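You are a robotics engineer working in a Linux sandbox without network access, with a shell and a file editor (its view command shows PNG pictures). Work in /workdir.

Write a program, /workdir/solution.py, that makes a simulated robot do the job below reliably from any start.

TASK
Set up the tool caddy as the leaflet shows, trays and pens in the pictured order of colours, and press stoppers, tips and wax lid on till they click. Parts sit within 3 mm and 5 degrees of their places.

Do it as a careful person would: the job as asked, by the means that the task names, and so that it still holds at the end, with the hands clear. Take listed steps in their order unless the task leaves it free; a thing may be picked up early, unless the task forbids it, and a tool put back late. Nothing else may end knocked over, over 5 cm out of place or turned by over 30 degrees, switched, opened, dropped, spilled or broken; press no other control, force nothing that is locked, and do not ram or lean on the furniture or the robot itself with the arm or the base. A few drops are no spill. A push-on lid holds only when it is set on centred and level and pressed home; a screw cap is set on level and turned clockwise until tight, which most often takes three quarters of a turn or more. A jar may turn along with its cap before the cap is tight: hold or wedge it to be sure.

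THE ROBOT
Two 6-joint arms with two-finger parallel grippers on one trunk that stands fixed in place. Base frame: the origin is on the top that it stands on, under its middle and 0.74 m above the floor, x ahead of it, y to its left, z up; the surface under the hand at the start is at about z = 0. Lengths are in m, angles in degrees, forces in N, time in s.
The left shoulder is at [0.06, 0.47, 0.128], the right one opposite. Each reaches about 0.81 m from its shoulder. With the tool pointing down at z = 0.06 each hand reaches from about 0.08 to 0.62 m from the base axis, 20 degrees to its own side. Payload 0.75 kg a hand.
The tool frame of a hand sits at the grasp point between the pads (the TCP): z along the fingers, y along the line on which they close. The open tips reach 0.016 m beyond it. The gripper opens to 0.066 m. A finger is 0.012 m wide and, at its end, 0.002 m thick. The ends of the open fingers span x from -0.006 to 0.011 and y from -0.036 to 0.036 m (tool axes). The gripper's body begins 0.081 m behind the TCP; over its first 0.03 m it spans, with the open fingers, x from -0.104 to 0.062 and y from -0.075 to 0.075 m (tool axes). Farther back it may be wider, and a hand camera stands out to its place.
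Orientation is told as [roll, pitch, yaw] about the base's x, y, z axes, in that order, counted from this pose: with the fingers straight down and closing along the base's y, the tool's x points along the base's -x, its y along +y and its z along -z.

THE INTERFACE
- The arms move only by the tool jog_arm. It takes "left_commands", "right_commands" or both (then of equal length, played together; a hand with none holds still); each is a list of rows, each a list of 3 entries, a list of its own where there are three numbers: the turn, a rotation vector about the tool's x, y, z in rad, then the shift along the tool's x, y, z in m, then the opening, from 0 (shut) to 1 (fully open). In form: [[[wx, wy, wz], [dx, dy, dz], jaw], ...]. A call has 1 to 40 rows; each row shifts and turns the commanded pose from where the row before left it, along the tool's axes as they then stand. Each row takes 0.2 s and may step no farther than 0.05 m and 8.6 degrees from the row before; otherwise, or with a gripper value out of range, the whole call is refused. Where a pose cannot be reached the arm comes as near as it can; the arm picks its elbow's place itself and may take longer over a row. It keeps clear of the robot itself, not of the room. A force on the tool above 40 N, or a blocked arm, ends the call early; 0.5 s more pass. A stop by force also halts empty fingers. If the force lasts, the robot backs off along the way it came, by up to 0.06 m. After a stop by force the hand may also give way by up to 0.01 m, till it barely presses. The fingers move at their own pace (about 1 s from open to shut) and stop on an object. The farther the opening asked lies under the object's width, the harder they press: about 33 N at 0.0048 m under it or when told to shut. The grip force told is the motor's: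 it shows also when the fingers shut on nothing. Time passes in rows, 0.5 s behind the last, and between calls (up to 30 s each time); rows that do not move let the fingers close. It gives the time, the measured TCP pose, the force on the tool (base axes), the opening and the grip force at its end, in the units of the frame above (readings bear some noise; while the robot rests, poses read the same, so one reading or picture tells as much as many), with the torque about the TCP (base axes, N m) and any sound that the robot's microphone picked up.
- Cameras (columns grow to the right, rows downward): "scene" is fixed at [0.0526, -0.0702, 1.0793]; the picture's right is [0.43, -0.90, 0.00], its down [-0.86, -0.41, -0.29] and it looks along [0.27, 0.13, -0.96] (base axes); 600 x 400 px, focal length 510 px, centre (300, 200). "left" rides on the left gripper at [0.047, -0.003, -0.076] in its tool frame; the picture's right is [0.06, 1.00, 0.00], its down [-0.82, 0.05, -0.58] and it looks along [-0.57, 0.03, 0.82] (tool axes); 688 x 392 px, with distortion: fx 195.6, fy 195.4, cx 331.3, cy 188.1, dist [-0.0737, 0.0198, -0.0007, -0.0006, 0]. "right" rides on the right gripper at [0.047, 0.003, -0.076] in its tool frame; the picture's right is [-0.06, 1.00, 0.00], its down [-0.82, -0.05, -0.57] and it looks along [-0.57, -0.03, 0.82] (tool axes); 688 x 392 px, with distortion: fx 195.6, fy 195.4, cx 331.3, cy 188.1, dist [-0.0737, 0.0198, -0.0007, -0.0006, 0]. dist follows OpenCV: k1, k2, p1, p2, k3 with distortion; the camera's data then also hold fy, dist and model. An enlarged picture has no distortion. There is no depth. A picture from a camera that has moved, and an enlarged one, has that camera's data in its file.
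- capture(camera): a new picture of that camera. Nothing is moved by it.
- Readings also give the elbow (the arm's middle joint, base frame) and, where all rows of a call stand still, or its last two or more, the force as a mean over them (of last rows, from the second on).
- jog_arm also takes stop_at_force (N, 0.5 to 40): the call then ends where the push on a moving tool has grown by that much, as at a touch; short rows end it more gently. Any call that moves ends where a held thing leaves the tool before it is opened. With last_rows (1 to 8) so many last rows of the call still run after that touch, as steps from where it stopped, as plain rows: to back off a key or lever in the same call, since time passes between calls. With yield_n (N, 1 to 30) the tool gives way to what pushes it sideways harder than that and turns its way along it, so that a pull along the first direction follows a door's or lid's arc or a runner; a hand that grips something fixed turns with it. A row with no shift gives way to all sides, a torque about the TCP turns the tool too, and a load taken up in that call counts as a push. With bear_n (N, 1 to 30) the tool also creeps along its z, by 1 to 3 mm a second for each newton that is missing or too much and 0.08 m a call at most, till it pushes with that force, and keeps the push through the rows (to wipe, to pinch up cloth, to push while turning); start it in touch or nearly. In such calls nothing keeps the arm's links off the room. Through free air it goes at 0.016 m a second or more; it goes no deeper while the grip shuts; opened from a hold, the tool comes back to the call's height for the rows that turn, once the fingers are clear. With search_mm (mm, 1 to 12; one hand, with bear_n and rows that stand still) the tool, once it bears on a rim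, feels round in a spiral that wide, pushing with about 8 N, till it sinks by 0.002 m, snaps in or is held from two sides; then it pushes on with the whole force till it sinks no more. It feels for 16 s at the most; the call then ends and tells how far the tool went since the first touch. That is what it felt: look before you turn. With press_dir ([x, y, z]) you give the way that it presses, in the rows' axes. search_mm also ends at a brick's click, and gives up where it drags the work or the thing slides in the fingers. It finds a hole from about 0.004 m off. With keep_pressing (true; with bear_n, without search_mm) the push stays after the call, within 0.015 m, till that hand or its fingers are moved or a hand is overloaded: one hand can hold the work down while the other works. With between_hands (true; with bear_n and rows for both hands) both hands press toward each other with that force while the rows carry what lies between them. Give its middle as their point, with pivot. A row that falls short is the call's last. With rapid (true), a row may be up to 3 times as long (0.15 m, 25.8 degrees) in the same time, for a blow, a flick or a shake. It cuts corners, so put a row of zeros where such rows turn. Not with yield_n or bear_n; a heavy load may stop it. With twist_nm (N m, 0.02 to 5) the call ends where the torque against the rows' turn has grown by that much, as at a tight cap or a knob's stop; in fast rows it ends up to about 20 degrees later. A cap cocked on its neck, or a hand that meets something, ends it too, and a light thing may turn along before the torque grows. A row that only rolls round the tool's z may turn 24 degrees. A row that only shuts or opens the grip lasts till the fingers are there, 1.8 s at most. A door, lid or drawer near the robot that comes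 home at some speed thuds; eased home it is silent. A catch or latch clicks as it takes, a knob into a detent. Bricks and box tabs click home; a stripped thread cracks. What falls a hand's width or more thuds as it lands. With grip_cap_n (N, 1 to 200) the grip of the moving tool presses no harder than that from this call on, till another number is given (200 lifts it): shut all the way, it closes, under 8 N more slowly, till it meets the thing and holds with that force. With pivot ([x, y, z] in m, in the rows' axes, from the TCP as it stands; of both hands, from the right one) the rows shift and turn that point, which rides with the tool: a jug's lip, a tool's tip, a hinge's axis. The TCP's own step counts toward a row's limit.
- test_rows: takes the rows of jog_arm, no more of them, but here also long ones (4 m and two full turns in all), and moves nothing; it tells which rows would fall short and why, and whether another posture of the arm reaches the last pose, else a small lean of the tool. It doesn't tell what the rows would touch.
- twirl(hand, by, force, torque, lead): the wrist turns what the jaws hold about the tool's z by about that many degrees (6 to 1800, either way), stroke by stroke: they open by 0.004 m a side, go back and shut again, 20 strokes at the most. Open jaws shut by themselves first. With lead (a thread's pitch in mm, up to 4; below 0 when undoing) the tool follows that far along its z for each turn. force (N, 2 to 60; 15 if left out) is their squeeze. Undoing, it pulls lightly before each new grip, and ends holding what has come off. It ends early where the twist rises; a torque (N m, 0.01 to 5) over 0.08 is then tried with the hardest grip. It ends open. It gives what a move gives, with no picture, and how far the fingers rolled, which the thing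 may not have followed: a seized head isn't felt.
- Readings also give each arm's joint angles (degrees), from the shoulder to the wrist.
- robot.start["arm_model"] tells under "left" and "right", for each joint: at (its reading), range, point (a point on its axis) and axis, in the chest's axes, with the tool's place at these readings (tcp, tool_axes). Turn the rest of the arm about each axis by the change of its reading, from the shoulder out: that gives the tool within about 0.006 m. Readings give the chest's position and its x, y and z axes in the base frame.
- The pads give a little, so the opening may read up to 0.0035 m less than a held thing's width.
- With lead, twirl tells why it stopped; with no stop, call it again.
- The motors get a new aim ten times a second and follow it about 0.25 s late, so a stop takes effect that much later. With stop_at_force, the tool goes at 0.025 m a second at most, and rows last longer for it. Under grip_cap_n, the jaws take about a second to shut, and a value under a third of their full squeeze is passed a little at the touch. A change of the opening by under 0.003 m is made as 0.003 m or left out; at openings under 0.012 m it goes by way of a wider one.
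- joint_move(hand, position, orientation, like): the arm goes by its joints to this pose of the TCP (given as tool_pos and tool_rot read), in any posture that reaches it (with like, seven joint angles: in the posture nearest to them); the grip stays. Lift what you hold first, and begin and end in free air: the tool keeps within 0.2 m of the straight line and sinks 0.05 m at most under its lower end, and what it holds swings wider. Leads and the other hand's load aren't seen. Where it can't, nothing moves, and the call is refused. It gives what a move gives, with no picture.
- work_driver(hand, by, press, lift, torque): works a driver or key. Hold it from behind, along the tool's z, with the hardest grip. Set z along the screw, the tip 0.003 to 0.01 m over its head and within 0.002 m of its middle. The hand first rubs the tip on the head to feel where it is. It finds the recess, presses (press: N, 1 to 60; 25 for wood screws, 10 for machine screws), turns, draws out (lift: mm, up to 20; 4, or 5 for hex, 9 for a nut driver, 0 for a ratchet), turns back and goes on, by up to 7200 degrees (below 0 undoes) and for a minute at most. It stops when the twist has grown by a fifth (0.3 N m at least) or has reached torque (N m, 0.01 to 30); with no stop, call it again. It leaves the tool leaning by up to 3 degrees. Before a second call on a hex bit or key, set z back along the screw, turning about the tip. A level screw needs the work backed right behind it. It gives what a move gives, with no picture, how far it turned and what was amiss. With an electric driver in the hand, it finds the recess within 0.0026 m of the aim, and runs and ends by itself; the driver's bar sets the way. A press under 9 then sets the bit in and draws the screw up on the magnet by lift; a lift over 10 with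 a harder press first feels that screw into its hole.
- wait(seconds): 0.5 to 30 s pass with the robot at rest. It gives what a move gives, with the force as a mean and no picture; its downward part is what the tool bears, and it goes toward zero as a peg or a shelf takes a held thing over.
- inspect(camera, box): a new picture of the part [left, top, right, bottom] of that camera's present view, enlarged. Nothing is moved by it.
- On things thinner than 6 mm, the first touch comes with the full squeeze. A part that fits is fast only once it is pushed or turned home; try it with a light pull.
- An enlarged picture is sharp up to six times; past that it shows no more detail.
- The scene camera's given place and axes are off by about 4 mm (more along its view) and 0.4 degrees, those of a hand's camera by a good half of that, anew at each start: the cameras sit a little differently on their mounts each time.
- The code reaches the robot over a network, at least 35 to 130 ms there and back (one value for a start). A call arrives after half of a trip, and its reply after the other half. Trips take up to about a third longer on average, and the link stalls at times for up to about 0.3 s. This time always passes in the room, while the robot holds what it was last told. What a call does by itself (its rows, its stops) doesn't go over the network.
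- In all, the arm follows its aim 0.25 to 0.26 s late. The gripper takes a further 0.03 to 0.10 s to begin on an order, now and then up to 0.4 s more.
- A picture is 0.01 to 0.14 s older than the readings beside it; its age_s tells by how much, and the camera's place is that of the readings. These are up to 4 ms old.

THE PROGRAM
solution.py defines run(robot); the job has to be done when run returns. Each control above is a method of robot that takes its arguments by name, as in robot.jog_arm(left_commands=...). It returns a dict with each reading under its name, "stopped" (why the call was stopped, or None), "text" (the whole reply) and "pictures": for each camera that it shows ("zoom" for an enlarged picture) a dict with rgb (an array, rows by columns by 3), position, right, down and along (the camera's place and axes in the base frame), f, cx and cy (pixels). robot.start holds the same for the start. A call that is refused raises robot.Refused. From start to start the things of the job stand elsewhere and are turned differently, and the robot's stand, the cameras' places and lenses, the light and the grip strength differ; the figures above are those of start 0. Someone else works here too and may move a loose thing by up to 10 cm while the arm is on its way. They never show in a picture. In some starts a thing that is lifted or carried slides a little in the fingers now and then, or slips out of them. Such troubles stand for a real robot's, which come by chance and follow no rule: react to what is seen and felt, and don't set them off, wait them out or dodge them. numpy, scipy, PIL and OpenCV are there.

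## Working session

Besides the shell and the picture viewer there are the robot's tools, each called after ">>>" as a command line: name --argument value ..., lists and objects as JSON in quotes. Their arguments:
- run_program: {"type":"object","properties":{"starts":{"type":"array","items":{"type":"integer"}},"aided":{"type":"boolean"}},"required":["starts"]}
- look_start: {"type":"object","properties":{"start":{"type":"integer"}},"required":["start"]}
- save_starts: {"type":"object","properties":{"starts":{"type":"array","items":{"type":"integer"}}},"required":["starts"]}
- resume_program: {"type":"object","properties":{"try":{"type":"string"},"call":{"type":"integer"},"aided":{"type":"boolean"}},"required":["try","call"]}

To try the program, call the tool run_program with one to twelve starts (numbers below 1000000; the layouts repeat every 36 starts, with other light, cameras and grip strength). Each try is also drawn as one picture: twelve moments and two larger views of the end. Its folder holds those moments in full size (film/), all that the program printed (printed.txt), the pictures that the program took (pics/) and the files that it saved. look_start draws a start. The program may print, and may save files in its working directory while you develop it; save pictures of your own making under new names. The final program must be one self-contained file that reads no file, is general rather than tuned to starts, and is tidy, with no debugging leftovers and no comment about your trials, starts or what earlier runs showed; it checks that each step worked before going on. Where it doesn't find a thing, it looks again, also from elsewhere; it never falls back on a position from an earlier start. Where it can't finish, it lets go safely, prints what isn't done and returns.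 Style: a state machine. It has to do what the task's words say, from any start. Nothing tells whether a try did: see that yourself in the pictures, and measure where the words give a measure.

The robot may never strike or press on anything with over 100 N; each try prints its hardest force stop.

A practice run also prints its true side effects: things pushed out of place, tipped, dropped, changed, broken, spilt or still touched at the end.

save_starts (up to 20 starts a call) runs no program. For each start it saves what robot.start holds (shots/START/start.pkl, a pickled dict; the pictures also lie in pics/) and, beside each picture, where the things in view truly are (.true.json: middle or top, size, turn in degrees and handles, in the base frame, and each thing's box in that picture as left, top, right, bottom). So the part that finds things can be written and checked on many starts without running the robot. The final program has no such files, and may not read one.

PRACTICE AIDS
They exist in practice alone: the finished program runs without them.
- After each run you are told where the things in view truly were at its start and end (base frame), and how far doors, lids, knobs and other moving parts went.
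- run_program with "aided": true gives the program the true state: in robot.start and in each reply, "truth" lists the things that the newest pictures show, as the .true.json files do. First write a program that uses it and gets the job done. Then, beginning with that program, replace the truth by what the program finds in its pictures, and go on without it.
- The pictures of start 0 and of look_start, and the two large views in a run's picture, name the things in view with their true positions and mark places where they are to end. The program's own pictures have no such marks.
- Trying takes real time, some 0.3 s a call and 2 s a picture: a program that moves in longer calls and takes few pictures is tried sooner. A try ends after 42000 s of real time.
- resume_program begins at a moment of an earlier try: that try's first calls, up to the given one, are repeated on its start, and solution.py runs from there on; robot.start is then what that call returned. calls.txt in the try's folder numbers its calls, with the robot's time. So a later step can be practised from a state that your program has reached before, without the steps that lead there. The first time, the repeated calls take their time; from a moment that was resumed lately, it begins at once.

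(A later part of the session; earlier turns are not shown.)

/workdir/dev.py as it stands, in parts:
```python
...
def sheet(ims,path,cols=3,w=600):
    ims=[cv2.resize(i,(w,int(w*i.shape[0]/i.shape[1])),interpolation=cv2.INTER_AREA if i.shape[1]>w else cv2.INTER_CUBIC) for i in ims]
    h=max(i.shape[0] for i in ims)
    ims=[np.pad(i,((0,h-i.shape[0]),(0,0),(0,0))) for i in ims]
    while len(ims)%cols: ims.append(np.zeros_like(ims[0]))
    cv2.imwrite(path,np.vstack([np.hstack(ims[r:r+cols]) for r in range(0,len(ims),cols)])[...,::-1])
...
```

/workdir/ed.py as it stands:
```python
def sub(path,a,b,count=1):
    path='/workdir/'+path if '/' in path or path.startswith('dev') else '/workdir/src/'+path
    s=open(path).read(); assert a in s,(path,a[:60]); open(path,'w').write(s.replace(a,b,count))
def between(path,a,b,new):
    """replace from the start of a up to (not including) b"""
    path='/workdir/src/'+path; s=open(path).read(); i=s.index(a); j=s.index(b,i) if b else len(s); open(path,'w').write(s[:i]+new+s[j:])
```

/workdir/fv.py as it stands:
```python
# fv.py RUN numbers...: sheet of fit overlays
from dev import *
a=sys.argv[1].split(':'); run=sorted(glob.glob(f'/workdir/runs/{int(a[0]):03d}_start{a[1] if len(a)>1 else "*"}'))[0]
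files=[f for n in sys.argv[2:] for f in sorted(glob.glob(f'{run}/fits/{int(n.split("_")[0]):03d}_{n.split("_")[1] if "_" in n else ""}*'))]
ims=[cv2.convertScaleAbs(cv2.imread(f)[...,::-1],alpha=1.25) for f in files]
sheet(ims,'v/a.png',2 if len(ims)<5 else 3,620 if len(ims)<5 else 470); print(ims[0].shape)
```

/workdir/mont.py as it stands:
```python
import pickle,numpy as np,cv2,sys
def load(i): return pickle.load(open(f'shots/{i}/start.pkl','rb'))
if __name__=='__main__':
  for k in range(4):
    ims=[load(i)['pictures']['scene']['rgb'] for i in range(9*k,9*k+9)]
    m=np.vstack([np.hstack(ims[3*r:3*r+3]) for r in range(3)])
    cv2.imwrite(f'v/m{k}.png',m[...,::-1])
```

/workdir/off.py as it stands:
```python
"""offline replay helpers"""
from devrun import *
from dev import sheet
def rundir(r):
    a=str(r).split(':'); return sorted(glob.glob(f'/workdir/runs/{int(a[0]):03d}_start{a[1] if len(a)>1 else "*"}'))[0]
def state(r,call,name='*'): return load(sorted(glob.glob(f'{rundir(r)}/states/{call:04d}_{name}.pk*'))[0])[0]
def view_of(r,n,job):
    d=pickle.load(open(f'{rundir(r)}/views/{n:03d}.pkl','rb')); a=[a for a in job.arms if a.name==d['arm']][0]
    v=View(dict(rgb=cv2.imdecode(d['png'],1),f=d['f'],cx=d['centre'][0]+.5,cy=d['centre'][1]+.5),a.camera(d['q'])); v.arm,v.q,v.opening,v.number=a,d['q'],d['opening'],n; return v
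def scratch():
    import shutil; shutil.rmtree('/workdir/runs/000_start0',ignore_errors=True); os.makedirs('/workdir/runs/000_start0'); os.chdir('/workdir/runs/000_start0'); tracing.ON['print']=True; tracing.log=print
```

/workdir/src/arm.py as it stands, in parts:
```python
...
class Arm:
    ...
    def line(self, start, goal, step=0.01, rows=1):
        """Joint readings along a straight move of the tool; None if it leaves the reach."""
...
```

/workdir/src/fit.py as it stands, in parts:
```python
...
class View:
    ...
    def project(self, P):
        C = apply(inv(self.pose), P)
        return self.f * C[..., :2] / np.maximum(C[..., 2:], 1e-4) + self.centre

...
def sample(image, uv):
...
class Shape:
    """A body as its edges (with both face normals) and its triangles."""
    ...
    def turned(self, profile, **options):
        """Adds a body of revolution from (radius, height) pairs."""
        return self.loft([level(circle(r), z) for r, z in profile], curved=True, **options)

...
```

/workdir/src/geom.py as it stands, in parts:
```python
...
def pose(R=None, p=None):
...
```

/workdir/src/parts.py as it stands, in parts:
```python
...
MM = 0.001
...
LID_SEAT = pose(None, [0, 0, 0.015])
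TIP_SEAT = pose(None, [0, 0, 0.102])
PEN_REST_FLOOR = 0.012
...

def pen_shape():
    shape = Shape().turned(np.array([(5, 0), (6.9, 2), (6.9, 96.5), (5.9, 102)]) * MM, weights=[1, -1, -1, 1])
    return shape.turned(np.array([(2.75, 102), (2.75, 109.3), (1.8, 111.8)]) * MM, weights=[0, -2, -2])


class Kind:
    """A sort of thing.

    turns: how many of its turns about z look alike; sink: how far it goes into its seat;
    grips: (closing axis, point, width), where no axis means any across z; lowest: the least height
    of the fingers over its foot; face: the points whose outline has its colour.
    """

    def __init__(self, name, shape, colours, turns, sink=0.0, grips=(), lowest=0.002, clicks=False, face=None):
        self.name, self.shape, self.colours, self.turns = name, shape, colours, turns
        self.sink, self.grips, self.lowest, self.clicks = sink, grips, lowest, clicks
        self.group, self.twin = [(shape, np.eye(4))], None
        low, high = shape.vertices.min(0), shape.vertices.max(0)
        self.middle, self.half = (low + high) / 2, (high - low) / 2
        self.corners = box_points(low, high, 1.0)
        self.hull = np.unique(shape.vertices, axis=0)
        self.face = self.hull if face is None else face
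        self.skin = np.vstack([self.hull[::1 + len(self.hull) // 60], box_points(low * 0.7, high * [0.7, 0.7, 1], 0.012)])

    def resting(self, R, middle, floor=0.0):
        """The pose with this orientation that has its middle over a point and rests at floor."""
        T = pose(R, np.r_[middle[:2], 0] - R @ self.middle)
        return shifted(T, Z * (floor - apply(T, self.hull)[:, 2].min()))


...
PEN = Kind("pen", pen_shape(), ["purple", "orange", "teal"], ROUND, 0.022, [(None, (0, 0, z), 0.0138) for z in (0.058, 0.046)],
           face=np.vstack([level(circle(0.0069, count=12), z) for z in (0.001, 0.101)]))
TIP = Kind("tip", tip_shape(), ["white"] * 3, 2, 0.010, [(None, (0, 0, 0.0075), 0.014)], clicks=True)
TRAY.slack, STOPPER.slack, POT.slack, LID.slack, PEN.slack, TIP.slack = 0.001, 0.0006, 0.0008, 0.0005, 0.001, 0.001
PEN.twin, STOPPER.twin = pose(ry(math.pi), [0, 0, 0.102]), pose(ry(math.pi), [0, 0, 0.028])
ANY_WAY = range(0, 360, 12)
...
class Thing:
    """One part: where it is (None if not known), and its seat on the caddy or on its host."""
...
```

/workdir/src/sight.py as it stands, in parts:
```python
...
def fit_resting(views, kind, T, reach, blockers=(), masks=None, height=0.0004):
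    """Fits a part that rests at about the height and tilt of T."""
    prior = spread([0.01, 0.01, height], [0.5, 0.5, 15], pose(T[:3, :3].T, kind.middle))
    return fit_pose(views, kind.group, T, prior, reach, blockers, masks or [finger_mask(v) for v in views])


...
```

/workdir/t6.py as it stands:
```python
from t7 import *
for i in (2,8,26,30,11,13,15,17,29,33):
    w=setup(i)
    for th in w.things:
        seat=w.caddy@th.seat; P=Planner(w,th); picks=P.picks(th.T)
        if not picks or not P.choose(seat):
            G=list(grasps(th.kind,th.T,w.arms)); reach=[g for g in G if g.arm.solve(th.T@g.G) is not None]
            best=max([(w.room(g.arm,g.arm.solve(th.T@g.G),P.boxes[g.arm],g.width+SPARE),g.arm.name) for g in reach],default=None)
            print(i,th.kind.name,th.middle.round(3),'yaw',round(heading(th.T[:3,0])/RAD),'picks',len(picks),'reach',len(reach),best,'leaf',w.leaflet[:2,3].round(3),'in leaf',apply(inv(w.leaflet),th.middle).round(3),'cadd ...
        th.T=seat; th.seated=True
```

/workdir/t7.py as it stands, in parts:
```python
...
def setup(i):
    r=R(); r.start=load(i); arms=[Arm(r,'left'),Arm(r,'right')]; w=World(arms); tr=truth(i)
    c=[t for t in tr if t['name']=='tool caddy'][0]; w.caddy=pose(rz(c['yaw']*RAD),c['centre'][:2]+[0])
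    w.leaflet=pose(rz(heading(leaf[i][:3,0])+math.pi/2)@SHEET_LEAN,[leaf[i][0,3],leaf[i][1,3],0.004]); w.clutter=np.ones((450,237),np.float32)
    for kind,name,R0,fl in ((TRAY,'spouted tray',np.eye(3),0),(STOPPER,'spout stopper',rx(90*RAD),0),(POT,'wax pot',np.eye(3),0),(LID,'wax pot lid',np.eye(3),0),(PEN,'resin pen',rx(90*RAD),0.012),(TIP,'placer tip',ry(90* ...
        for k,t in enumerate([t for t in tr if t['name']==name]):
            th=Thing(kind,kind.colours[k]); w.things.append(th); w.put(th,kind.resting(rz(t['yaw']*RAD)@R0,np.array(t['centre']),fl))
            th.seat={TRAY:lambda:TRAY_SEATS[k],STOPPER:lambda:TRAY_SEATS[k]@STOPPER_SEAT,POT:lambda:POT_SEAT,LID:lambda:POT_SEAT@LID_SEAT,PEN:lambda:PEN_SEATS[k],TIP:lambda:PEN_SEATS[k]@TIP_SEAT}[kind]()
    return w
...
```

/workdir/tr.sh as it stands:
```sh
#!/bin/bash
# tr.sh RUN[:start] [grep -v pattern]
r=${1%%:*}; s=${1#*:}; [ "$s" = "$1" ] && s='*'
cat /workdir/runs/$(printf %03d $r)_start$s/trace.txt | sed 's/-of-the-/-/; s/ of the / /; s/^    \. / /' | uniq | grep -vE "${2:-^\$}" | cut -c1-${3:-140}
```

```bash
cd /workdir && ./tr.sh 26 "settle|^.*plan $"
```

```text
[460 t=766 cpu=0] locate purple pen
 examine purple pen 123 2.02/0.03
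 fit 123_examine-purple-pen 0.93 [-2.5 -0.5 0.2][0.1 -1.1 0.4]
 examine purple pen 124 2.06/0.04
 fit 124_examine-purple-pen 0.94 [0.9 0.8 0.7][-0.1 0.4 -0.0]
 plan right True [-0.5 -0.0 -0.9] [0.9 0.0 -0.5]
[464 t=771 cpu=1] pick 
 fit 125_lying-purple-pen 0.96 [-1.2 0.6 1.7][-0.1 -0.0 -0.0]
 width 12.50 32.70
 fit 126_held-purple-pen 0.67 [0.1 0.5 -0.5][-0.6 0.3 0.5]
 fit 126_slid-purple-pen 0.90 [0.2 0.3 -0.6][0.0 -0.2 -0.5]
[473 t=784 cpu=1] carry 
[474 t=788 cpu=1] align 
 fit 127_caddy 0.96 [0.7 1.3 0.9][0.0 -0.3 -0.0]
 fit 128_caddy 0.99 [-0.1 -0.5 0.1][-0.0 -0.1 -0.1]
 fit 129_held-purple-pen 0.83 [-0.1 -0.1 -0.2][-0.1 0.0 -0.1]
 fit 129_slid-purple-pen 0.86 [-0.1 -0.5 0.2][0.0 0.1 6.2]
[477 t=788 cpu=1] insert purple pen
 miss [-0.1 0.8 17.9] [0.2 -0.3 -0.4] force [-0.4 1.0 2.1]
 miss [-0.4 0.5 2.0] [0.2 0.1 -0.2] force [0.8 2.2 3.1]
[482 t=797 cpu=1] press 
 miss [-0.4 0.5 2.0] [0.2 0.1 -0.2] force [0.8 2.2 3.1]
 miss [-0.4 0.4 1.9] [-0.0 -0.1 -0.2] force [-11.5 -8.8 5.4]
 miss [-0.2 0.5 1.9] [0.1 -0.5 -0.4] force [4.0 3.5 0.6]
[486 t=803 cpu=1] check purple pen
 fit 130_caddy 0.94 [-0.9 0.0 -0.4][-0.1 0.4 0.1]
 fit 130_seated-purple-pen 0.92 [0.4 0.1 0.8][-0.5 0.1 -75.5]
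[488 t=808 cpu=1] choose 
[488 t=808 cpu=1] locate orange pen
 examine orange pen 131 1.99/0.03
 fit 131_examine-orange-pen 0.95 [-103.3 -16.6 1.4][1.9 0.2 179.9]
 examine orange pen 132 1.94/0.06
 fit 132_examine-orange-pen 0.93 [103.3 17.0 -0.5][-1.5 -0.1 -179.7]
 plan right True [-0.7 -0.0 -0.7] [0.7 0.0 -0.7]
[492 t=814 cpu=2] pick 
 fit 133_lying-orange-pen 0.89 [-0.8 0.3 0.3][-0.1 0.4 -0.1]
 width 12.50 33.00
 fit 134_held-orange-pen 0.79 [0.9 0.3 -0.5][0.3 -0.4 0.2]
 fit 134_slid-orange-pen 0.81 [0.7 0.2 -0.5][0.2 -0.4 0.2]
[501 t=828 cpu=2] carry 
[502 t=835 cpu=3] align 
 fit 135_caddy 0.96 [0.6 0.3 -0.3][0.2 -0.1 0.1]
 fit 136_caddy 0.96 [0.0 0.4 -0.4][0.4 -0.1 0.0]
 fit 137_held-orange-pen 0.74 [-0.2 -0.3 0.4][-0.0 0.3 0.0]
 fit 137_slid-orange-pen 0.77 [-0.2 -0.4 -0.1][-1.1 0.2 0.0]
[505 t=835 cpu=4] insert orange pen
 miss [-1.0 0.3 21.4] [0.1 0.2 0.1] force [-0.4 -1.1 5.1]
 miss [0.5 -0.6 0.7] [-0.0 -0.1 -0.1] force [2.8 3.8 3.1]
[510 t=843 cpu=4] press 
 miss [0.5 -0.6 0.7] [-0.0 -0.1 -0.1] force [2.8 3.8 3.1]
 miss [-0.2 -1.4 0.6] [-0.4 -0.3 -0.6] force [3.3 3.1 9.9]
 miss [-0.5 -1.5 0.6] [-0.4 -0.3 -0.8] force [2.4 1.0 0.2]
[514 t=849 cpu=4] check orange pen
 fit 138_caddy 0.78 [-0.5 -0.7 0.5][-0.5 0.4 -0.1]
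 fit 138_seated-orange-pen 0.90 [-0.9 1.9 4.0][0.7 2.6 -77.5]
[516 t=852 cpu=4] choose 
[516 t=852 cpu=4] locate teal pen
 examine teal pen 139 2.04/0.08
 fit 139_examine-teal-pen 0.93 [0.3 0.3 0.4][-0.1 -0.1 -0.0]
 plan right True [-0.7 -0.0 -0.7] [0.7 -0.0 -0.7]
[518 t=855 cpu=4] pick 
 fit 140_lying-teal-pen 0.87 [-0.4 1.0 0.9][0.1 -0.5 0.1]
 width 12.50 33.20
 fit 141_held-teal-pen 0.75 [-0.5 -0.2 0.1][0.2 0.0 0.2]
 fit 141_slid-teal-pen 0.78 [-1.1 -0.2 0.2][0.1 -0.1 0.3]
[526 t=868 cpu=4] carry 
[527 t=874 cpu=4] align 
 fit 142_caddy 0.82 [0.9 -0.6 0.5][0.1 -0.3 -0.3]
 fit 143_caddy 0.84 [-0.0 -0.2 0.3][-0.6 -0.2 -0.0]
 fit 144_held-teal-pen 0.71 [0.1 0.3 -0.1][0.2 -0.1 0.0]
 fit 144_slid-teal-pen 0.79 [-0.2 0.2 1.8][0.0 0.0 -1.1]
[530 t=874 cpu=5] insert teal pen
 miss [0.2 -1.3 20.7] [-0.8 -0.1 0.1] force [-1.0 1.5 4.3]
 miss [0.5 -1.2 1.6] [-0.6 0.2 -0.0] force [-1.2 2.5 2.8]
[535 t=882 cpu=5] press 
 miss [0.5 -1.2 1.6] [-0.6 0.2 -0.0] force [-1.2 2.5 2.8]
 miss [0.2 -1.4 -0.1] [-0.7 -0.0 0.0] force [1.1 3.7 2.1]
 miss [0.3 -1.6 0.2] [-0.8 -0.1 -0.0] force [1.8 7.4 0.3]
[539 t=888 cpu=5] check teal pen
 fit 145_caddy 0.89 [-0.4 -0.0 -0.9][0.5 0.2 0.4]
 fit 145_seated-teal-pen 0.90 [2.1 -0.1 2.7][-2.4 -0.5 163.9]
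[541 t=893 cpu=5] choose 
[541 t=893 cpu=5] locate tip purple pen
 examine tip purple pen 146 1.90/1.00
 fit 146_examine-tip-purple-pen 0.92 [-0.4 0.0 -0.0][-1.3 0.3 -0.3]
 plan right True [-0.5 0.0 -0.9] [0.9 0.0 -0.5]
[543 t=896 cpu=5] pick 
 fit 147_lying-tip-purple-pen 0.82 [0.3 -0.2 0.1][-0.0 0.1 0.6]
 width 12.70 32.90
 fit 148_held-tip-purple-pen 0.73 [1.1 0.3 -0.2][1.9 4.3 -0.2]
 fit 148_slid-tip-purple-pen 0.73 [1.1 0.3 -0.2][2.1 5.3 -0.3]
[552 t=909 cpu=6] carry 
[553 t=915 cpu=6] align 
 fit 149_caddy 0.94 [0.9 0.3 0.6][0.2 -0.0 0.3]
 fit 150_caddy 0.98 [-0.4 0.3 -0.6][0.2 -0.0 -0.2]
 fit 150_host-purple-pen 0.92 [-0.0 -0.3 1.8][0.0 -0.4 -0.0]
 fit 151_held-tip-purple-pen 0.72 [-0.1 -0.0 -0.0][-0.0 -0.1 -1.0]
 fit 151_slid-tip-purple-pen 0.78 [-0.1 -0.0 0.2][0.0 -0.4 -3.7]
[556 t=915 cpu=6] insert tip purple pen
 miss [0.1 0.2 6.3] [-0.4 -0.1 0.5] force [1.3 3.2 4.4]
 miss [0.2 -0.4 5.7] [-0.2 0.0 -0.1] force [-0.4 -3.0 5.0]
[564 t=927 cpu=6] press 
 miss [0.2 -0.4 5.7] [-0.2 0.0 -0.1] force [-0.4 -3.0 5.0]
 miss [0.6 -0.9 5.3] [-0.7 -0.2 0.2] force [-1.6 -4.7 8.4]
 miss [0.1 -0.9 3.8] [-0.4 0.2 0.0] force [-2.9 -6.4 13.0]
 miss [0.2 -0.3 3.0] [-0.3 -0.1 0.1] force [3.3 8.3 19.4]
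 >> heard: snap
 miss [-0.7 -1.4 -1.4] [-0.4 0.4 -0.1] force [0.7 2.5 20.9]
 miss [-0.9 -1.3 -1.1] [-0.5 0.4 -0.1] force [-1.5 -5.4 -0.2]
[571 t=938 cpu=6] check tip purple pen
 fit 152_caddy 0.98 [-0.4 -0.0 0.4][-0.2 0.2 -0.1]
 fit 152_seated-tip-purple-pen 0.88 [-0.9 -0.3 0.3][0.9 1.6 177.1]
[573 t=941 cpu=6] choose 
[573 t=941 cpu=6] locate tip orange pen
 examine tip orange pen 153 1.82/1.00
 fit 153_examine-tip-orange-pen 0.89 [0.2 -0.3 1.8][-5.6 -1.8 0.2]
 plan right True [-0.6 0.0 -0.8] [0.8 -0.0 -0.6]
[575 t=944 cpu=7] pick 
 fit 154_lying-tip-orange-pen 0.85 [-0.6 0.4 -0.1][0.6 -0.2 -0.0]
 width 12.90 32.50
 fit 155_held-tip-orange-pen 0.77 [-0.0 -0.7 -0.1][-0.2 -0.4 -0.1]
 fit 155_slid-tip-orange-pen 0.78 [0.0 -0.7 -0.1][-0.2 -0.8 0.0]
[584 t=961 cpu=7] carry 
[585 t=968 cpu=7] align 
 fit 156_caddy 0.77 [0.3 -0.3 0.0][-0.0 -0.1 -0.4]
 fit 157_caddy 0.76 [0.6 0.1 -1.0][-0.4 -0.9 0.1]
 fit 157_host-orange-pen 0.92 [0.8 -1.9 2.0][-1.7 -0.9 0.0]
 fit 158_held-tip-orange-pen 0.78 [-0.0 -0.1 0.0][-0.5 -0.1 1.1]
 fit 158_slid-tip-orange-pen 0.78 [-0.0 -0.1 -0.0][-0.6 0.1 1.4]
[588 t=968 cpu=7] insert tip orange pen
 miss [0.2 1.3 7.0] [0.4 0.1 0.0] force [-1.4 -1.1 2.2]
 miss [0.3 0.6 4.2] [0.1 -0.2 0.1] force [1.1 1.5 3.3]
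[593 t=976 cpu=8] press 
 miss [0.3 0.6 4.2] [0.1 -0.2 0.1] force [1.1 1.5 3.3]
 miss [0.1 -0.6 2.2] [-0.2 -0.0 0.1] force [2.2 4.2 9.1]
 miss [0.2 0.8 2.2] [0.4 -0.1 0.2] force [0.2 0.1 10.4]
 miss [0.3 0.1 1.0] [0.0 -0.1 0.1] force [-1.8 -5.8 13.6]
 miss [-0.1 -0.4 0.2] [-0.1 0.0 0.1] force [2.6 5.0 20.6]
 >> heard: snap
 miss [-0.8 0.4 -4.2] [0.1 0.5 -0.1] force [-0.7 -2.5 20.3]
 miss [-0.7 0.6 -3.9] [0.1 0.4 -0.0] force [0.5 1.6 1.5]
[601 t=989 cpu=8] check tip orange pen
 fit 159_caddy 0.94 [-0.9 -0.0 0.3][0.0 0.9 0.3]
 fit 159_seated-tip-orange-pen 0.87 [-1.1 0.1 -3.0][1.5 -1.2 179.8]
[603 t=993 cpu=8] choose 
[603 t=993 cpu=8] locate tip teal pen
 examine tip teal pen 160 1.82/1.00
 fit 160_examine-tip-teal-pen 0.89 [-0.5 0.3 0.6][0.3 -2.2 0.0]
 plan right True [-0.7 0.0 -0.7] [0.7 0.0 -0.7]
[605 t=996 cpu=8] pick 
 fit 161_lying-tip-teal-pen 0.85 [0.8 0.5 -0.2][0.3 0.3 0.2]
 width 12.90 32.70
 fit 162_held-tip-teal-pen 0.53 [2.2 0.3 -0.3][0.6 -1.4 5.4]
 fit 162_slid-tip-teal-pen 0.69 [2.1 0.7 -0.1][-2.0 4.6 0.2]
[613 t=1009 cpu=8] carry 
[614 t=1014 cpu=8] align 
 fit 163_caddy 0.95 [0.3 0.4 1.2][0.2 0.0 -0.1]
 fit 164_caddy 0.96 [-0.1 0.2 -0.0][-0.0 0.1 -0.0]
 fit 164_host-teal-pen 0.94 [-1.7 -0.3 0.7][0.2 1.4 0.0]
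 fit 165_held-tip-teal-pen 0.75 [-0.0 0.1 -0.1][0.4 0.1 0.3]
 fit 165_slid-tip-teal-pen 0.77 [-0.0 0.1 -0.0][0.5 0.2 4.9]
[617 t=1014 cpu=9] insert tip teal pen
 miss [-0.4 -0.5 7.4] [-0.2 0.1 -0.2] force [2.3 1.2 2.9]
 miss [0.2 -1.1 6.0] [-0.3 -0.3 -0.2] force [0.7 1.6 5.5]
[624 t=1025 cpu=9] press 
 miss [0.2 -1.1 6.0] [-0.3 -0.3 -0.2] force [0.7 1.6 5.5]
 miss [-0.6 -0.8 4.3] [-0.3 0.3 -0.1] force [-5.2 -3.9 5.8]
 miss [-1.7 -1.2 2.3] [-0.3 0.2 -0.1] force [-0.2 0.2 13.7]
 miss [0.1 -0.1 2.2] [-0.4 -0.1 -0.1] force [1.7 1.6 15.8]
 >> heard: snap
 miss [-1.2 1.3 -1.9] [-0.0 0.6 0.4] force [0.8 1.6 18.4]
 miss [-1.0 0.7 -1.6] [-0.2 0.5 0.1] force [1.4 1.2 3.3]
[631 t=1035 cpu=9] check tip teal pen
 fit 166_caddy 0.91 [-0.6 -0.1 -0.0][-0.0 -0.0 0.1]
 fit 166_seated-tip-teal-pen 0.88 [-0.9 0.2 -0.6][0.1 -1.4 8.5]
[633 t=1039 cpu=9] choose 
[633 t=1039 cpu=9] finish 
```

View /workdir/runs/026_start0/film.png

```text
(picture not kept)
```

```bash
cd /workdir && python3 fv.py 26 146 148_held 152_seated 153 155_held 159_seated 160 162_slid 166_seated
```

```text
(389, 688, 3)
```

View /workdir/v/a.png

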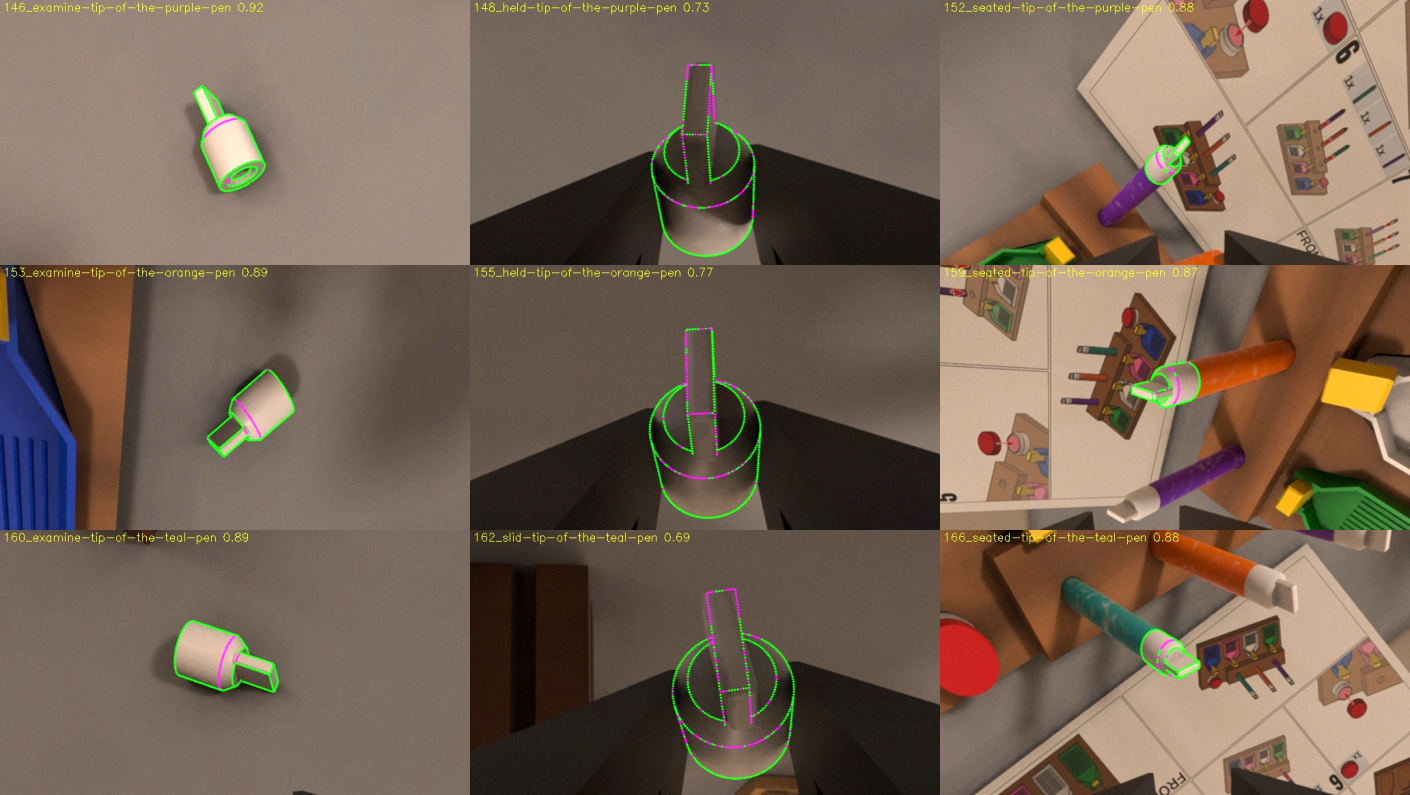

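```bash
cd /workdir && cat > t13.py <<'EOF'
from off import *
job=state(26,633,'finish')
ims=[]
for n in (123,124,131,132,139,125):
    v=view_of(26,n,job)
    j=state(26,{123:464,124:464,125:464,131:492,132:492,139:518}[n],'pick'); th=j.thing
    f=fit_resting([v],PEN,th.T,0.003)
    # rectified picture on the level plane through the pen's axis
    a=f.T[:3,2]; side=np.cross(Z,a)
    s,t=np.meshgrid(np.arange(-0.008,0.122,0.0001),np.arange(-0.011,0.011,0.0001))
    P=f.T[:3,3]+s[...,None]*a+t[...,None]*side
    im=sample(v.rgb,v.project(P)); im=cv2.convertScaleAbs(im,alpha=1.5)
    for k in (0,96.5,102,104,112): cv2.line(im,(int(80+k*10),0),(int(80+k*10),25),(0,255,0))
    print(n,f.score,f.T[2,3],(v.pose[:3,3]-f.T[:3,3])@np.c_[a,side,Z])
    ims.append(im)
cv2.imwrite('v/a.png',np.vstack(ims)[...,::-1])
EOF
python3 t13.py
```

```text
123 0.9203305378691748 0.019386700481397564 [ 0.0383 -0.102   0.1891]
124 0.9322518169876048 0.019411751506320716 [ 0.0085 -0.02    0.2098]
131 0.9297973899624128 0.019331155414432793 [-0.0083 -0.0806  0.1915]
132 0.9397818343259841 0.020228344468871673 [-0.0514  0.0171  0.1893]
139 0.9407301503303457 0.01866602595871038 [-0.0373 -0.0358  0.1892]
125 0.9581695416721983 0.020746521061748093 [ 0.1368 -0.0016  0.0885]
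```

View /workdir/v/a.png

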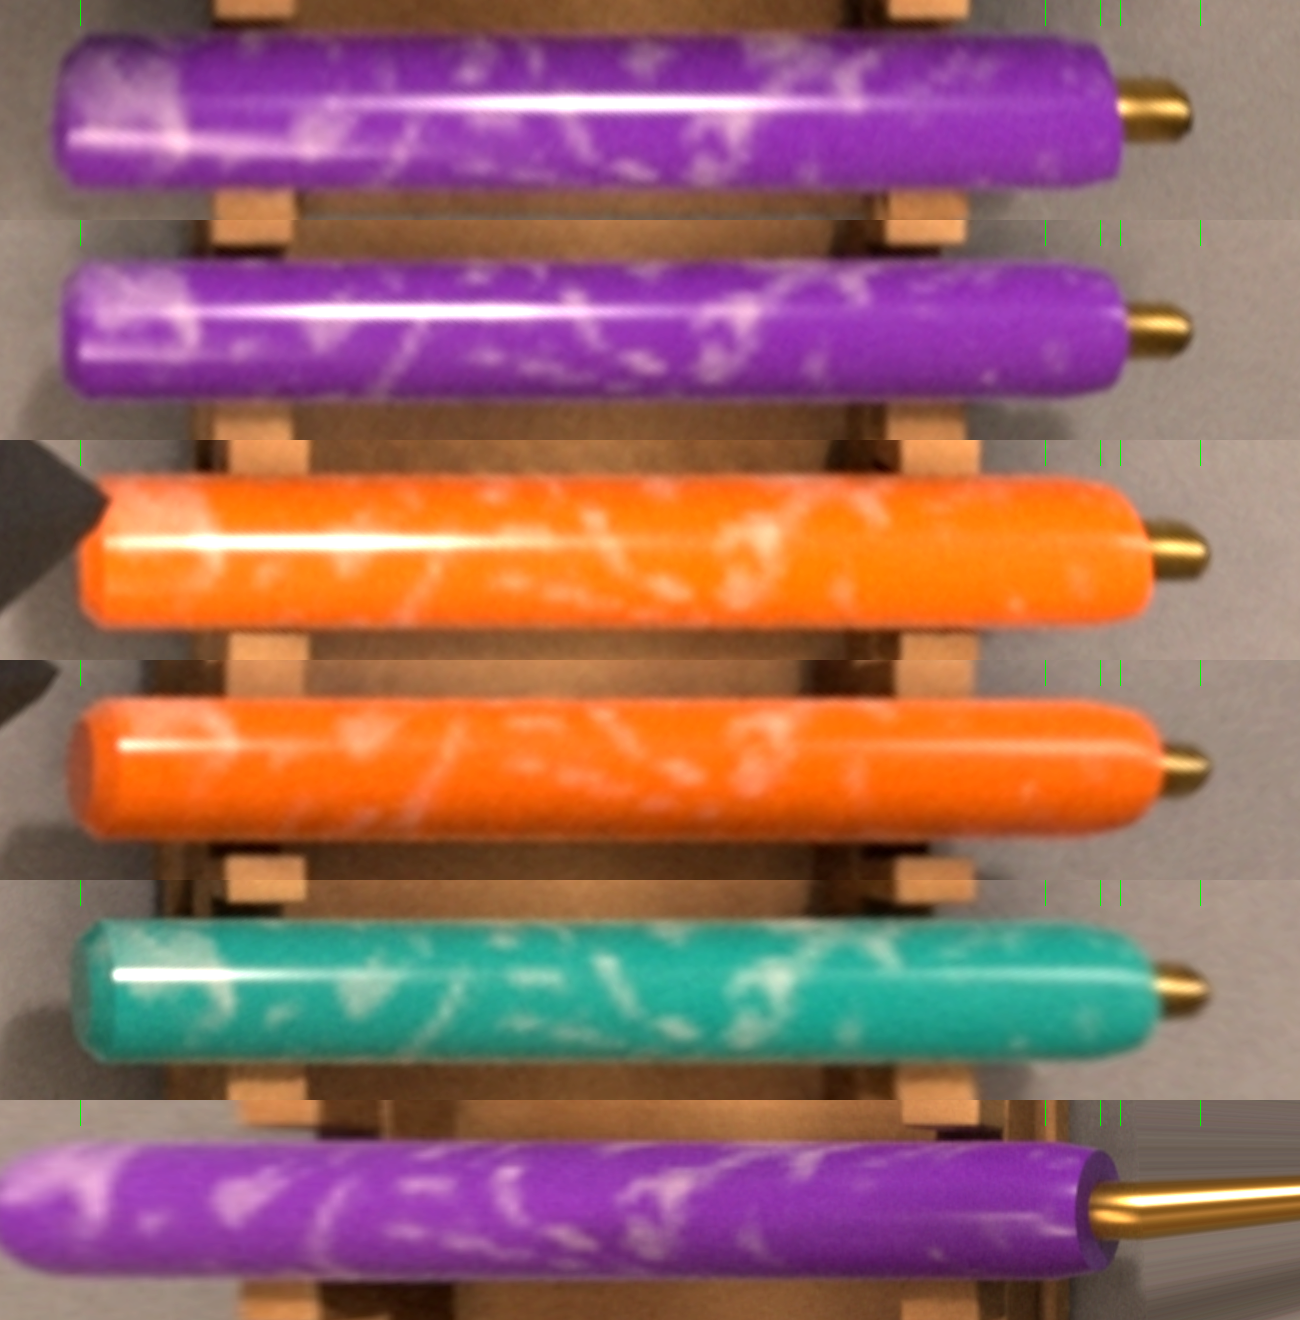

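```bash
cd /workdir && cat > e1.py <<'EOF'
from ed import *
sub('parts.py','TIP_SEAT = pose(None, [0, 0, 0.102])','TIP_SEAT = pose(None, [0, 0, 0.104])')
between('parts.py','def pen_shape','class Kind','''def pen_shape():
    shape = Shape().turned(np.array([(5, 0), (6.9, 2), (6.9, 98), (5.7, 104)]) * MM, weights=[1, -1, -1, 1])
    return shape.turned(np.array([(2.85, 104), (2.85, 109.5), (2.2, 111.2), (1, 112)]) * MM, weights=[0, -3, -3, -3], sides=3)


''')
sub('parts.py','for z in (0.001, 0.101)','for z in (0.001, 0.103)')
sub('parts.py','pose(ry(math.pi), [0, 0, 0.102])','pose(ry(math.pi), [0, 0, 0.104])')
sub('parts.py','["white"] * 3, 2, 0.010','["white"] * 3, 2, 0.008')
s=open('t7.py').read().replace("Thing(kind,kind.colours[k])","Thing(kind,kind.colours[k],None)"); open('t7.py','w').write(s)
EOF
python3 e1.py; cat > t13.py <<'EOF'
from off import *
job=state(26,633,'finish')
for n in (123,124,131,132,139,125):
    v=view_of(26,n,job)
    j=state(26,{123:464,124:464,125:464,131:492,132:492,139:518}[n],'pick'); th=j.thing
    f=fit_resting([v],PEN,th.T,0.003); g=fit_resting([v],PEN,f.T@PEN.twin,0.002)
    print(n,f.score,g.score,f.T[2,3])
EOF
python3 t13.py; export OMP_NUM_THREADS=1 OPENBLAS_NUM_THREADS=1; (python3 t7.py $(seq 0 17) > a.txt & python3 t7.py $(seq 18 35) > b.txt; wait); cat a.txt b.txt
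```

```text
123 0.9721348416252532 0.8565348511576609 0.018610395496309398
124 0.9810226406954655 0.8145304079853688 0.019158614789060828
131 0.9710585829793853 0.9588114702317646 0.01941713598781029
132 0.977056229641308 0.8451471076954149 0.020146359573722968
139 0.9725988295785786 0.808332033118337 0.018697521923730056
125 0.9250296738509473 0.8827398816840997 0.020480571872931355
0 tr:L tr:L tr:L tr:L30/30 st:L38/-53 st:L>L-45/45 st:L>L-45/45 st:L>L-38/53 wa:R pe:R-30/60 pe:R-45/45 pe:R-45/45 ti:R-38/53 ti:R-45/45 ti:R-45/45 3
1 tr:L tr:L>L tr:L30/30 tr:R st:L-45/45 st:L-38/53 st:L-45/45 st:L>R-45/45 wa:R pe:R>R-45/45 pe:R-38/53 pe:R>R-45/45 ti:R-45/45 ti:R45/-45 ti:R-38/53 4
2 tr:L tr:L tr:FAIL tr:R st:L-45/45 st:L38/-53 st:L45/-45 st:L>R-45/45 wa:R li:R pe:R-30/60 pe:R-45/45 pe:R-45/45 ti:FAIL ti:R-30/60 3
3 tr:L tr:L tr:L tr:L st:L30/30>L-45/45 st:L>L-45/45 st:L>L-45/45 st:L30/-60 wa:R pe:R-30/60 pe:R-45/45 pe:R-30/60 ti:R>R-45/45 ti:R-45/45 ti:R-45/45 3
4 tr:L tr:L tr:L30/30 tr:L>R15/15 st:L-45/45 st:L>L-45/45 st:L-38/53 st:L>R-45/45 wa:R pe:R-30/60 pe:R-23/-23>R-45/45 pe:R-30/60 ti:R-45/45 ti:R-45/45 ti:R-45/45 3
5 tr:L tr:L tr:L tr:L st:L>L-45/45 st:L-45/45 st:L38/-53 wa:L li:L pe:L-45/45 pe:L-45/45 pe:L-45/45 ti:L>L-45/45 ti:R>L-45/45 ti:R>L-45/45 4
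6 tr:L tr:L tr:L tr:L15/15 st:L-38/53 st:L30/-60 st:L-45/45 st:L>L-45/45 wa:L pe:R-45/45 pe:R-45/45 pe:R-45/45 ti:R>L-45/45 ti:R>L-45/45 ti:R>L-45/45 3
7 tr:L tr:L tr:L tr:L st:L-45/45 st:L-53/38 st:L-53/38 st:L-53/38 wa:L30/30 pe:R-45/45 pe:R-45/45 pe:R-45/45 ti:R-15/-15>L-45/45 ti:L-45/45 ti:R>L-45/45 2
8 tr:L tr:L tr:L tr:R st:L>L-45/45 st:L-45/45 st:L>L-45/45 st:L-45/45 wa:R pe:R-45/45 pe:R-45/45 pe:R-45/45 ti:FAIL ti:R-45/45 ti:R-45/45 3
9 tr:L tr:L tr:L tr:L st:L-53/38 st:L-53/38 st:R30/-60 st:L>R-45/45 wa:R pe:R>R-45/45 pe:R-45/45 pe:R-45/45 ti:R-45/45 ti:R-30/60 ti:R-30/60 3
10 tr:L tr:L tr:L tr:R15/15 st:L>L-45/45 st:L-45/45 st:L-45/45 st:R-53/38 wa:R pe:R>R-45/45 pe:R-45/45 pe:R-30/60 ti:R-45/45 ti:R30/-60 ti:R-45/45 3
11 tr:L tr:L tr:L tr:L st:L-38/53 st:L-45/45 st:L>L-45/45 st:L-45/45 wa:R pe:R-38/53 pe:R-45/45 pe:R-45/45 ti:FAIL ti:R-45/45 ti:R-45/45 2
12 tr:L tr:L tr:L15/15 tr:R st:R30/-60 st:L-45/45 st:L>L-45/45 st:L-15/-15>R-38/53 wa:R pe:R-45/45 pe:R-45/45 pe:R-45/45 ti:R-45/45 ti:R-45/45 ti:R-45/45 2
13 tr:L tr:FAIL tr:FAIL tr:L>R st:L30/-60 st:L-45/45 st:L45/-45 st:L>R-45/45 wa:R pe:R-30/60 pe:R-45/45 pe:R-45/45 ti:R-38/53 ti:R-30/60 ti:R-45/45 3
14 tr:L tr:L tr:L tr:L st:L>L-45/45 st:L45/-45 st:L-45/45 st:R8/8>R-45/45 wa:R15/15 pe:R-45/45 pe:R-45/45 pe:R-45/45 ti:R-45/45 ti:R-45/45 ti:L-52/38 3
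15 tr:L tr:L tr:L tr:L15/15 st:L-45/45 st:L>L-45/45 st:L>L-45/45 st:L-45/45 wa:R15/15 pe:R-38/53 pe:R-45/45 pe:R-45/45 ti:L-38/53 ti:FAIL ti:R>R-45/45 3
16 tr:L tr:L tr:L15/15 tr:R st:L-38/53 st:L-45/45 st:L-45/45 st:L>R-45/45 wa:R pe:R-30/60 pe:R-45/45 pe:R-45/45 ti:R-45/45 ti:R-45/45 ti:R-45/45 2
17 tr:L tr:L tr:L tr:FAIL st:L45/-45 st:L>L-53/38 st:L>L-53/38 st:FAIL wa:R li:R pe:R-45/45 pe:R-45/45 pe:R-45/45 ti:L15/15>R-45/45 ti:R-45/45 5
18 tr:L tr:L15/15 tr:L15/15 st:L-45/45 st:L-45/45 st:L-38/53 st:L-45/45 wa:R15/15 li:R15/15 pe:R>R-45/45 pe:R-45/45 pe:R-38/53 ti:L-45/-45>L-52/38 ti:R-45/45 ti:R>R-45/45 4
19 tr:L tr:L tr:L tr:R st:L-45/45 st:L-38/53 st:L30/-60 st:L>R-45/45 wa:R pe:R-45/45 pe:R-45/45 pe:R-45/45 ti:R-45/45 ti:R-45/45 ti:R-45/45 2
20 tr:L tr:L tr:L15/15 tr:L>R st:R23/23>R-45/45 st:L-45/45 st:L-45/45 st:L>R-45/45 wa:R pe:R-45/45 pe:R-45/45 pe:R-45/45 ti:R-45/45 ti:R-45/45 ti:R45/-45 3
21 tr:L tr:L tr:L tr:R30/30 st:L38/-53 st:L-45/45 st:L-45/45 st:L>R-38/53 wa:R pe:R-30/60 pe:R-45/45 pe:R-45/45 ti:R-38/53 ti:R-45/45 ti:R-45/45 2
22 tr:L tr:L tr:L15/15 tr:L45/45 st:L-38/53 st:R-45/45 st:L-45/45 st:L-38/53 wa:R pe:R>R-45/45 pe:R-30/60 pe:R>R-45/45 ti:R-45/45 ti:R-45/45 ti:R-30/60 3
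23 tr:L tr:L tr:L tr:L st:L-45/45 st:L>L-45/45 st:L38/-53 wa:R li:R15/15 pe:R>R-38/53 pe:R-30/60 pe:R-30/60 ti:L-45/45 ti:L-45/45 ti:R>R-45/45 3
24 tr:L tr:R tr:L15/15 tr:R45/45 st:L-45/45 st:L-45/45 st:L-45/45 st:L>R-45/45 wa:R pe:R>R-45/45 pe:R-45/45 pe:R-45/45 ti:L-30/60 ti:R-45/45 ti:R-45/45 3
25 tr:L tr:L tr:L tr:L st:R-38/53 st:L>R-45/45 st:L>R-45/45 st:L-53/38 wa:R pe:R-30/60 pe:R-45/45 pe:R-45/45 ti:R-45/45 ti:R>R-45/45 ti:R-30/60 3
26 tr:L tr:L tr:L15/15 tr:L>R st:L-38/53 st:L-38/53 st:L-45/45 st:L>R-45/45 wa:R pe:R-45/45 pe:R-45/45 pe:R-45/45 ti:FAIL ti:R>R-45/45 ti:R>R-45/45 3
27 tr:L tr:L tr:L tr:L>R st:L30/-60 st:L-45/45 st:L>L-45/45 st:R-45/45 wa:R li:R pe:R-45/45 pe:R-45/45 pe:R-45/45 ti:R-45/45 ti:R-45/45 3
28 tr:L tr:L tr:L tr:L15/15>L30/30 st:R>R-45/45 st:L>L-45/45 st:L-38/53 st:L>L-38/53 wa:R pe:R-30/60 pe:R-45/45 pe:R-45/45 ti:R-38/53 ti:R-45/45 ti:R-45/45 3
29 tr:L-15/-15>L tr:L tr:L tr:L st:L-45/45 st:L-45/45 st:L-45/45 st:L-45/45 wa:R pe:R-45/45 pe:R-45/45 pe:R-45/45 ti:FAIL ti:R-45/45 ti:R>R-45/45 2
30 tr:FAIL tr:L45/45 tr:L15/15 tr:L st:L>R-45/45 st:L>L-45/45 st:L-45/45 st:L>L-45/45 wa:R15/15 pe:R-38/53 pe:R-45/45 pe:R-45/45 ti:L>L-45/45 ti:R-45/45 ti:R-45/45 4
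31 tr:L tr:L tr:L15/15 tr:L45/45 st:L-45/45 st:L-45/45 st:L>L-45/45 st:R-45/45 wa:R pe:R-45/45 pe:R-45/45 pe:R-45/45 ti:R>L-45/45 ti:R-45/45 ti:R-45/45 3
32 tr:L tr:L15/15 tr:L tr:L15/15 st:L-45/45 st:L-38/53 st:L>L-45/45 st:L-45/45 wa:R pe:R-45/45 pe:R-45/45 pe:R-45/45 ti:R-45/45 ti:R-38/53 ti:R-45/45 2
33 tr:L tr:L tr:L15/15 tr:L-15/-15>R st:R30/-60 st:FAIL st:L>L-45/45 st:L>R-45/45 wa:R pe:R>R-45/45 pe:R-38/53 pe:R>R-45/45 ti:R-45/45 ti:R45/-45 ti:R45/-45 4
34 tr:L tr:L tr:L tr:L30/30 st:L-45/45 st:L-45/45 st:L>L-45/45 st:L-38/53 wa:R pe:R-30/60 pe:R-45/45 pe:R-45/45 ti:R-30/60 ti:R-45/45 ti:R-45/45 2
35 tr:L tr:L tr:L15/15 tr:L>R30/30 st:L30/-60 st:L-45/45 st:L-8/-8>L-45/45 st:R-45/45 wa:R pe:R-38/53 pe:R-45/45 pe:R-45/45 ti:R-30/60 ti:R-45/45 ti:R-38/53 2
```

```bash
cd /workdir && export OMP_NUM_THREADS=1 && python3 t6.py | sed 's/np.float64//g; s/  */ /g'
```

```text
2 tray [0.626 0.252 0.008] yaw 124 picks 0 reach 6 (-0.019964618059592786, 'left') leaf [ 0.524 -0.039] in leaf [-0.291 0.055 -0.086] caddy [ 0.349 -0.027] -92 [ 0.032 -0.026]
2 tip [ 0.47 -0.004 0.007] yaw -161 picks 0 reach 20 (-0.0076310915900984445, 'right') leaf [ 0.524 -0.039] in leaf [-0.035 -0.024 0.048] caddy [ 0.349 -0.027] -92 [-0.096 0.058]
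8 tip [0.415 0.022 0.007] yaw -117 picks 0 reach 30 (-0.0075109374135769805, 'left') leaf [0.444 0.058] in leaf [ 0.037 -0.011 0.025] caddy [0.28 0.03] -90 [-0.096 0.058]
26 tip [ 0.446 -0.043 0.007] yaw 177 picks 0 reach 29 (-0.005164282815827214, 'right') leaf [0.493 0.002] in leaf [ 0.044 -0.021 0.043] caddy [ 0.33 -0.02] -90 [-0.096 0.058]
30 tray [0.558 0.321 0.008] yaw 24 picks 9 reach 10 (0.007699999999862034, 'left') leaf [ 0.511 -0.04 ] in leaf [-0.355 0.045 -0.069] caddy [ 0.374 -0.029] 96 [-0.096 -0.026]
11 tip [0.46 0.08 0.007] yaw 58 picks 0 reach 30 (-0.007059419356141367, 'right') leaf [0.496 0.034] in leaf [-0.045 -0.016 0.034] caddy [0.33 0.08] -90 [-0.096 0.058]
13 tray [0.463 0.094 0.008] yaw 178 picks 0 reach 12 (-0.0034704284474492467, 'left') leaf [0.494 0.011] in leaf [-0.082 -0.013 0.031] caddy [ 0.331 -0.042] -91 [-0.032 -0.026]
13 tray [0.569 0.307 0.008] yaw 110 picks 0 reach 10 (0.007699999999781642, 'left') leaf [0.494 0.011] in leaf [-0.298 0.037 -0.055] caddy [ 0.331 -0.042] -91 [ 0.032 -0.026]
15 tip [ 0.531 -0.207 0.007] yaw 179 picks 0 reach 21 (-0.0028204642993634016, 'right') leaf [0.523 0.036] in leaf [ 0.243 0.01 -0.011] caddy [0.349 0.023] -95 [-0.036 0.058]
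17 tray [0.31 0.11 0.008] yaw -105 picks 14 reach 14 (0.007699999999913776, 'left') leaf [0.507 0.019] in leaf [-0.074 -0.098 0.179] caddy [ 0.2 -0.035] 180 [ 0.096 -0.026]
17 stopper [0.417 0.083 0.005] yaw -4 picks 48 reach 60 (0.0026999999997822763, 'left') leaf [0.507 0.019] in leaf [-0.056 -0.047 0.083] caddy [ 0.2 -0.035] 180 [0.096 0.0111]
29 tip [ 0.49 -0.071 0.007] yaw -55 picks 0 reach 21 (0.0046999999997856205, 'right') leaf [ 0.531 -0.003] in leaf [ 0.068 -0.018 0.038] caddy [0.311 0.01 ] 178 [-0.096 0.058]
33 stopper [ 0.448 -0.026 0.005] yaw -125 picks 0 reach 36 (0.0020602017466276345, 'right') leaf [ 0.522 -0.044] in leaf [-0.019 -0.036 0.065] caddy [ 0.33 -0.02] -90 [-0.032 0.0111]
```

```bash
cd /workdir && python3 -c "
from dev import *
from mont import load
ims=[cv2.convertScaleAbs(load(i)['pictures']['scene']['rgb'],alpha=1.4) for i in (2,8,13,17,30,15)]
sheet(ims,'v/a.png',2,720)"
```

```text
(no output)
```

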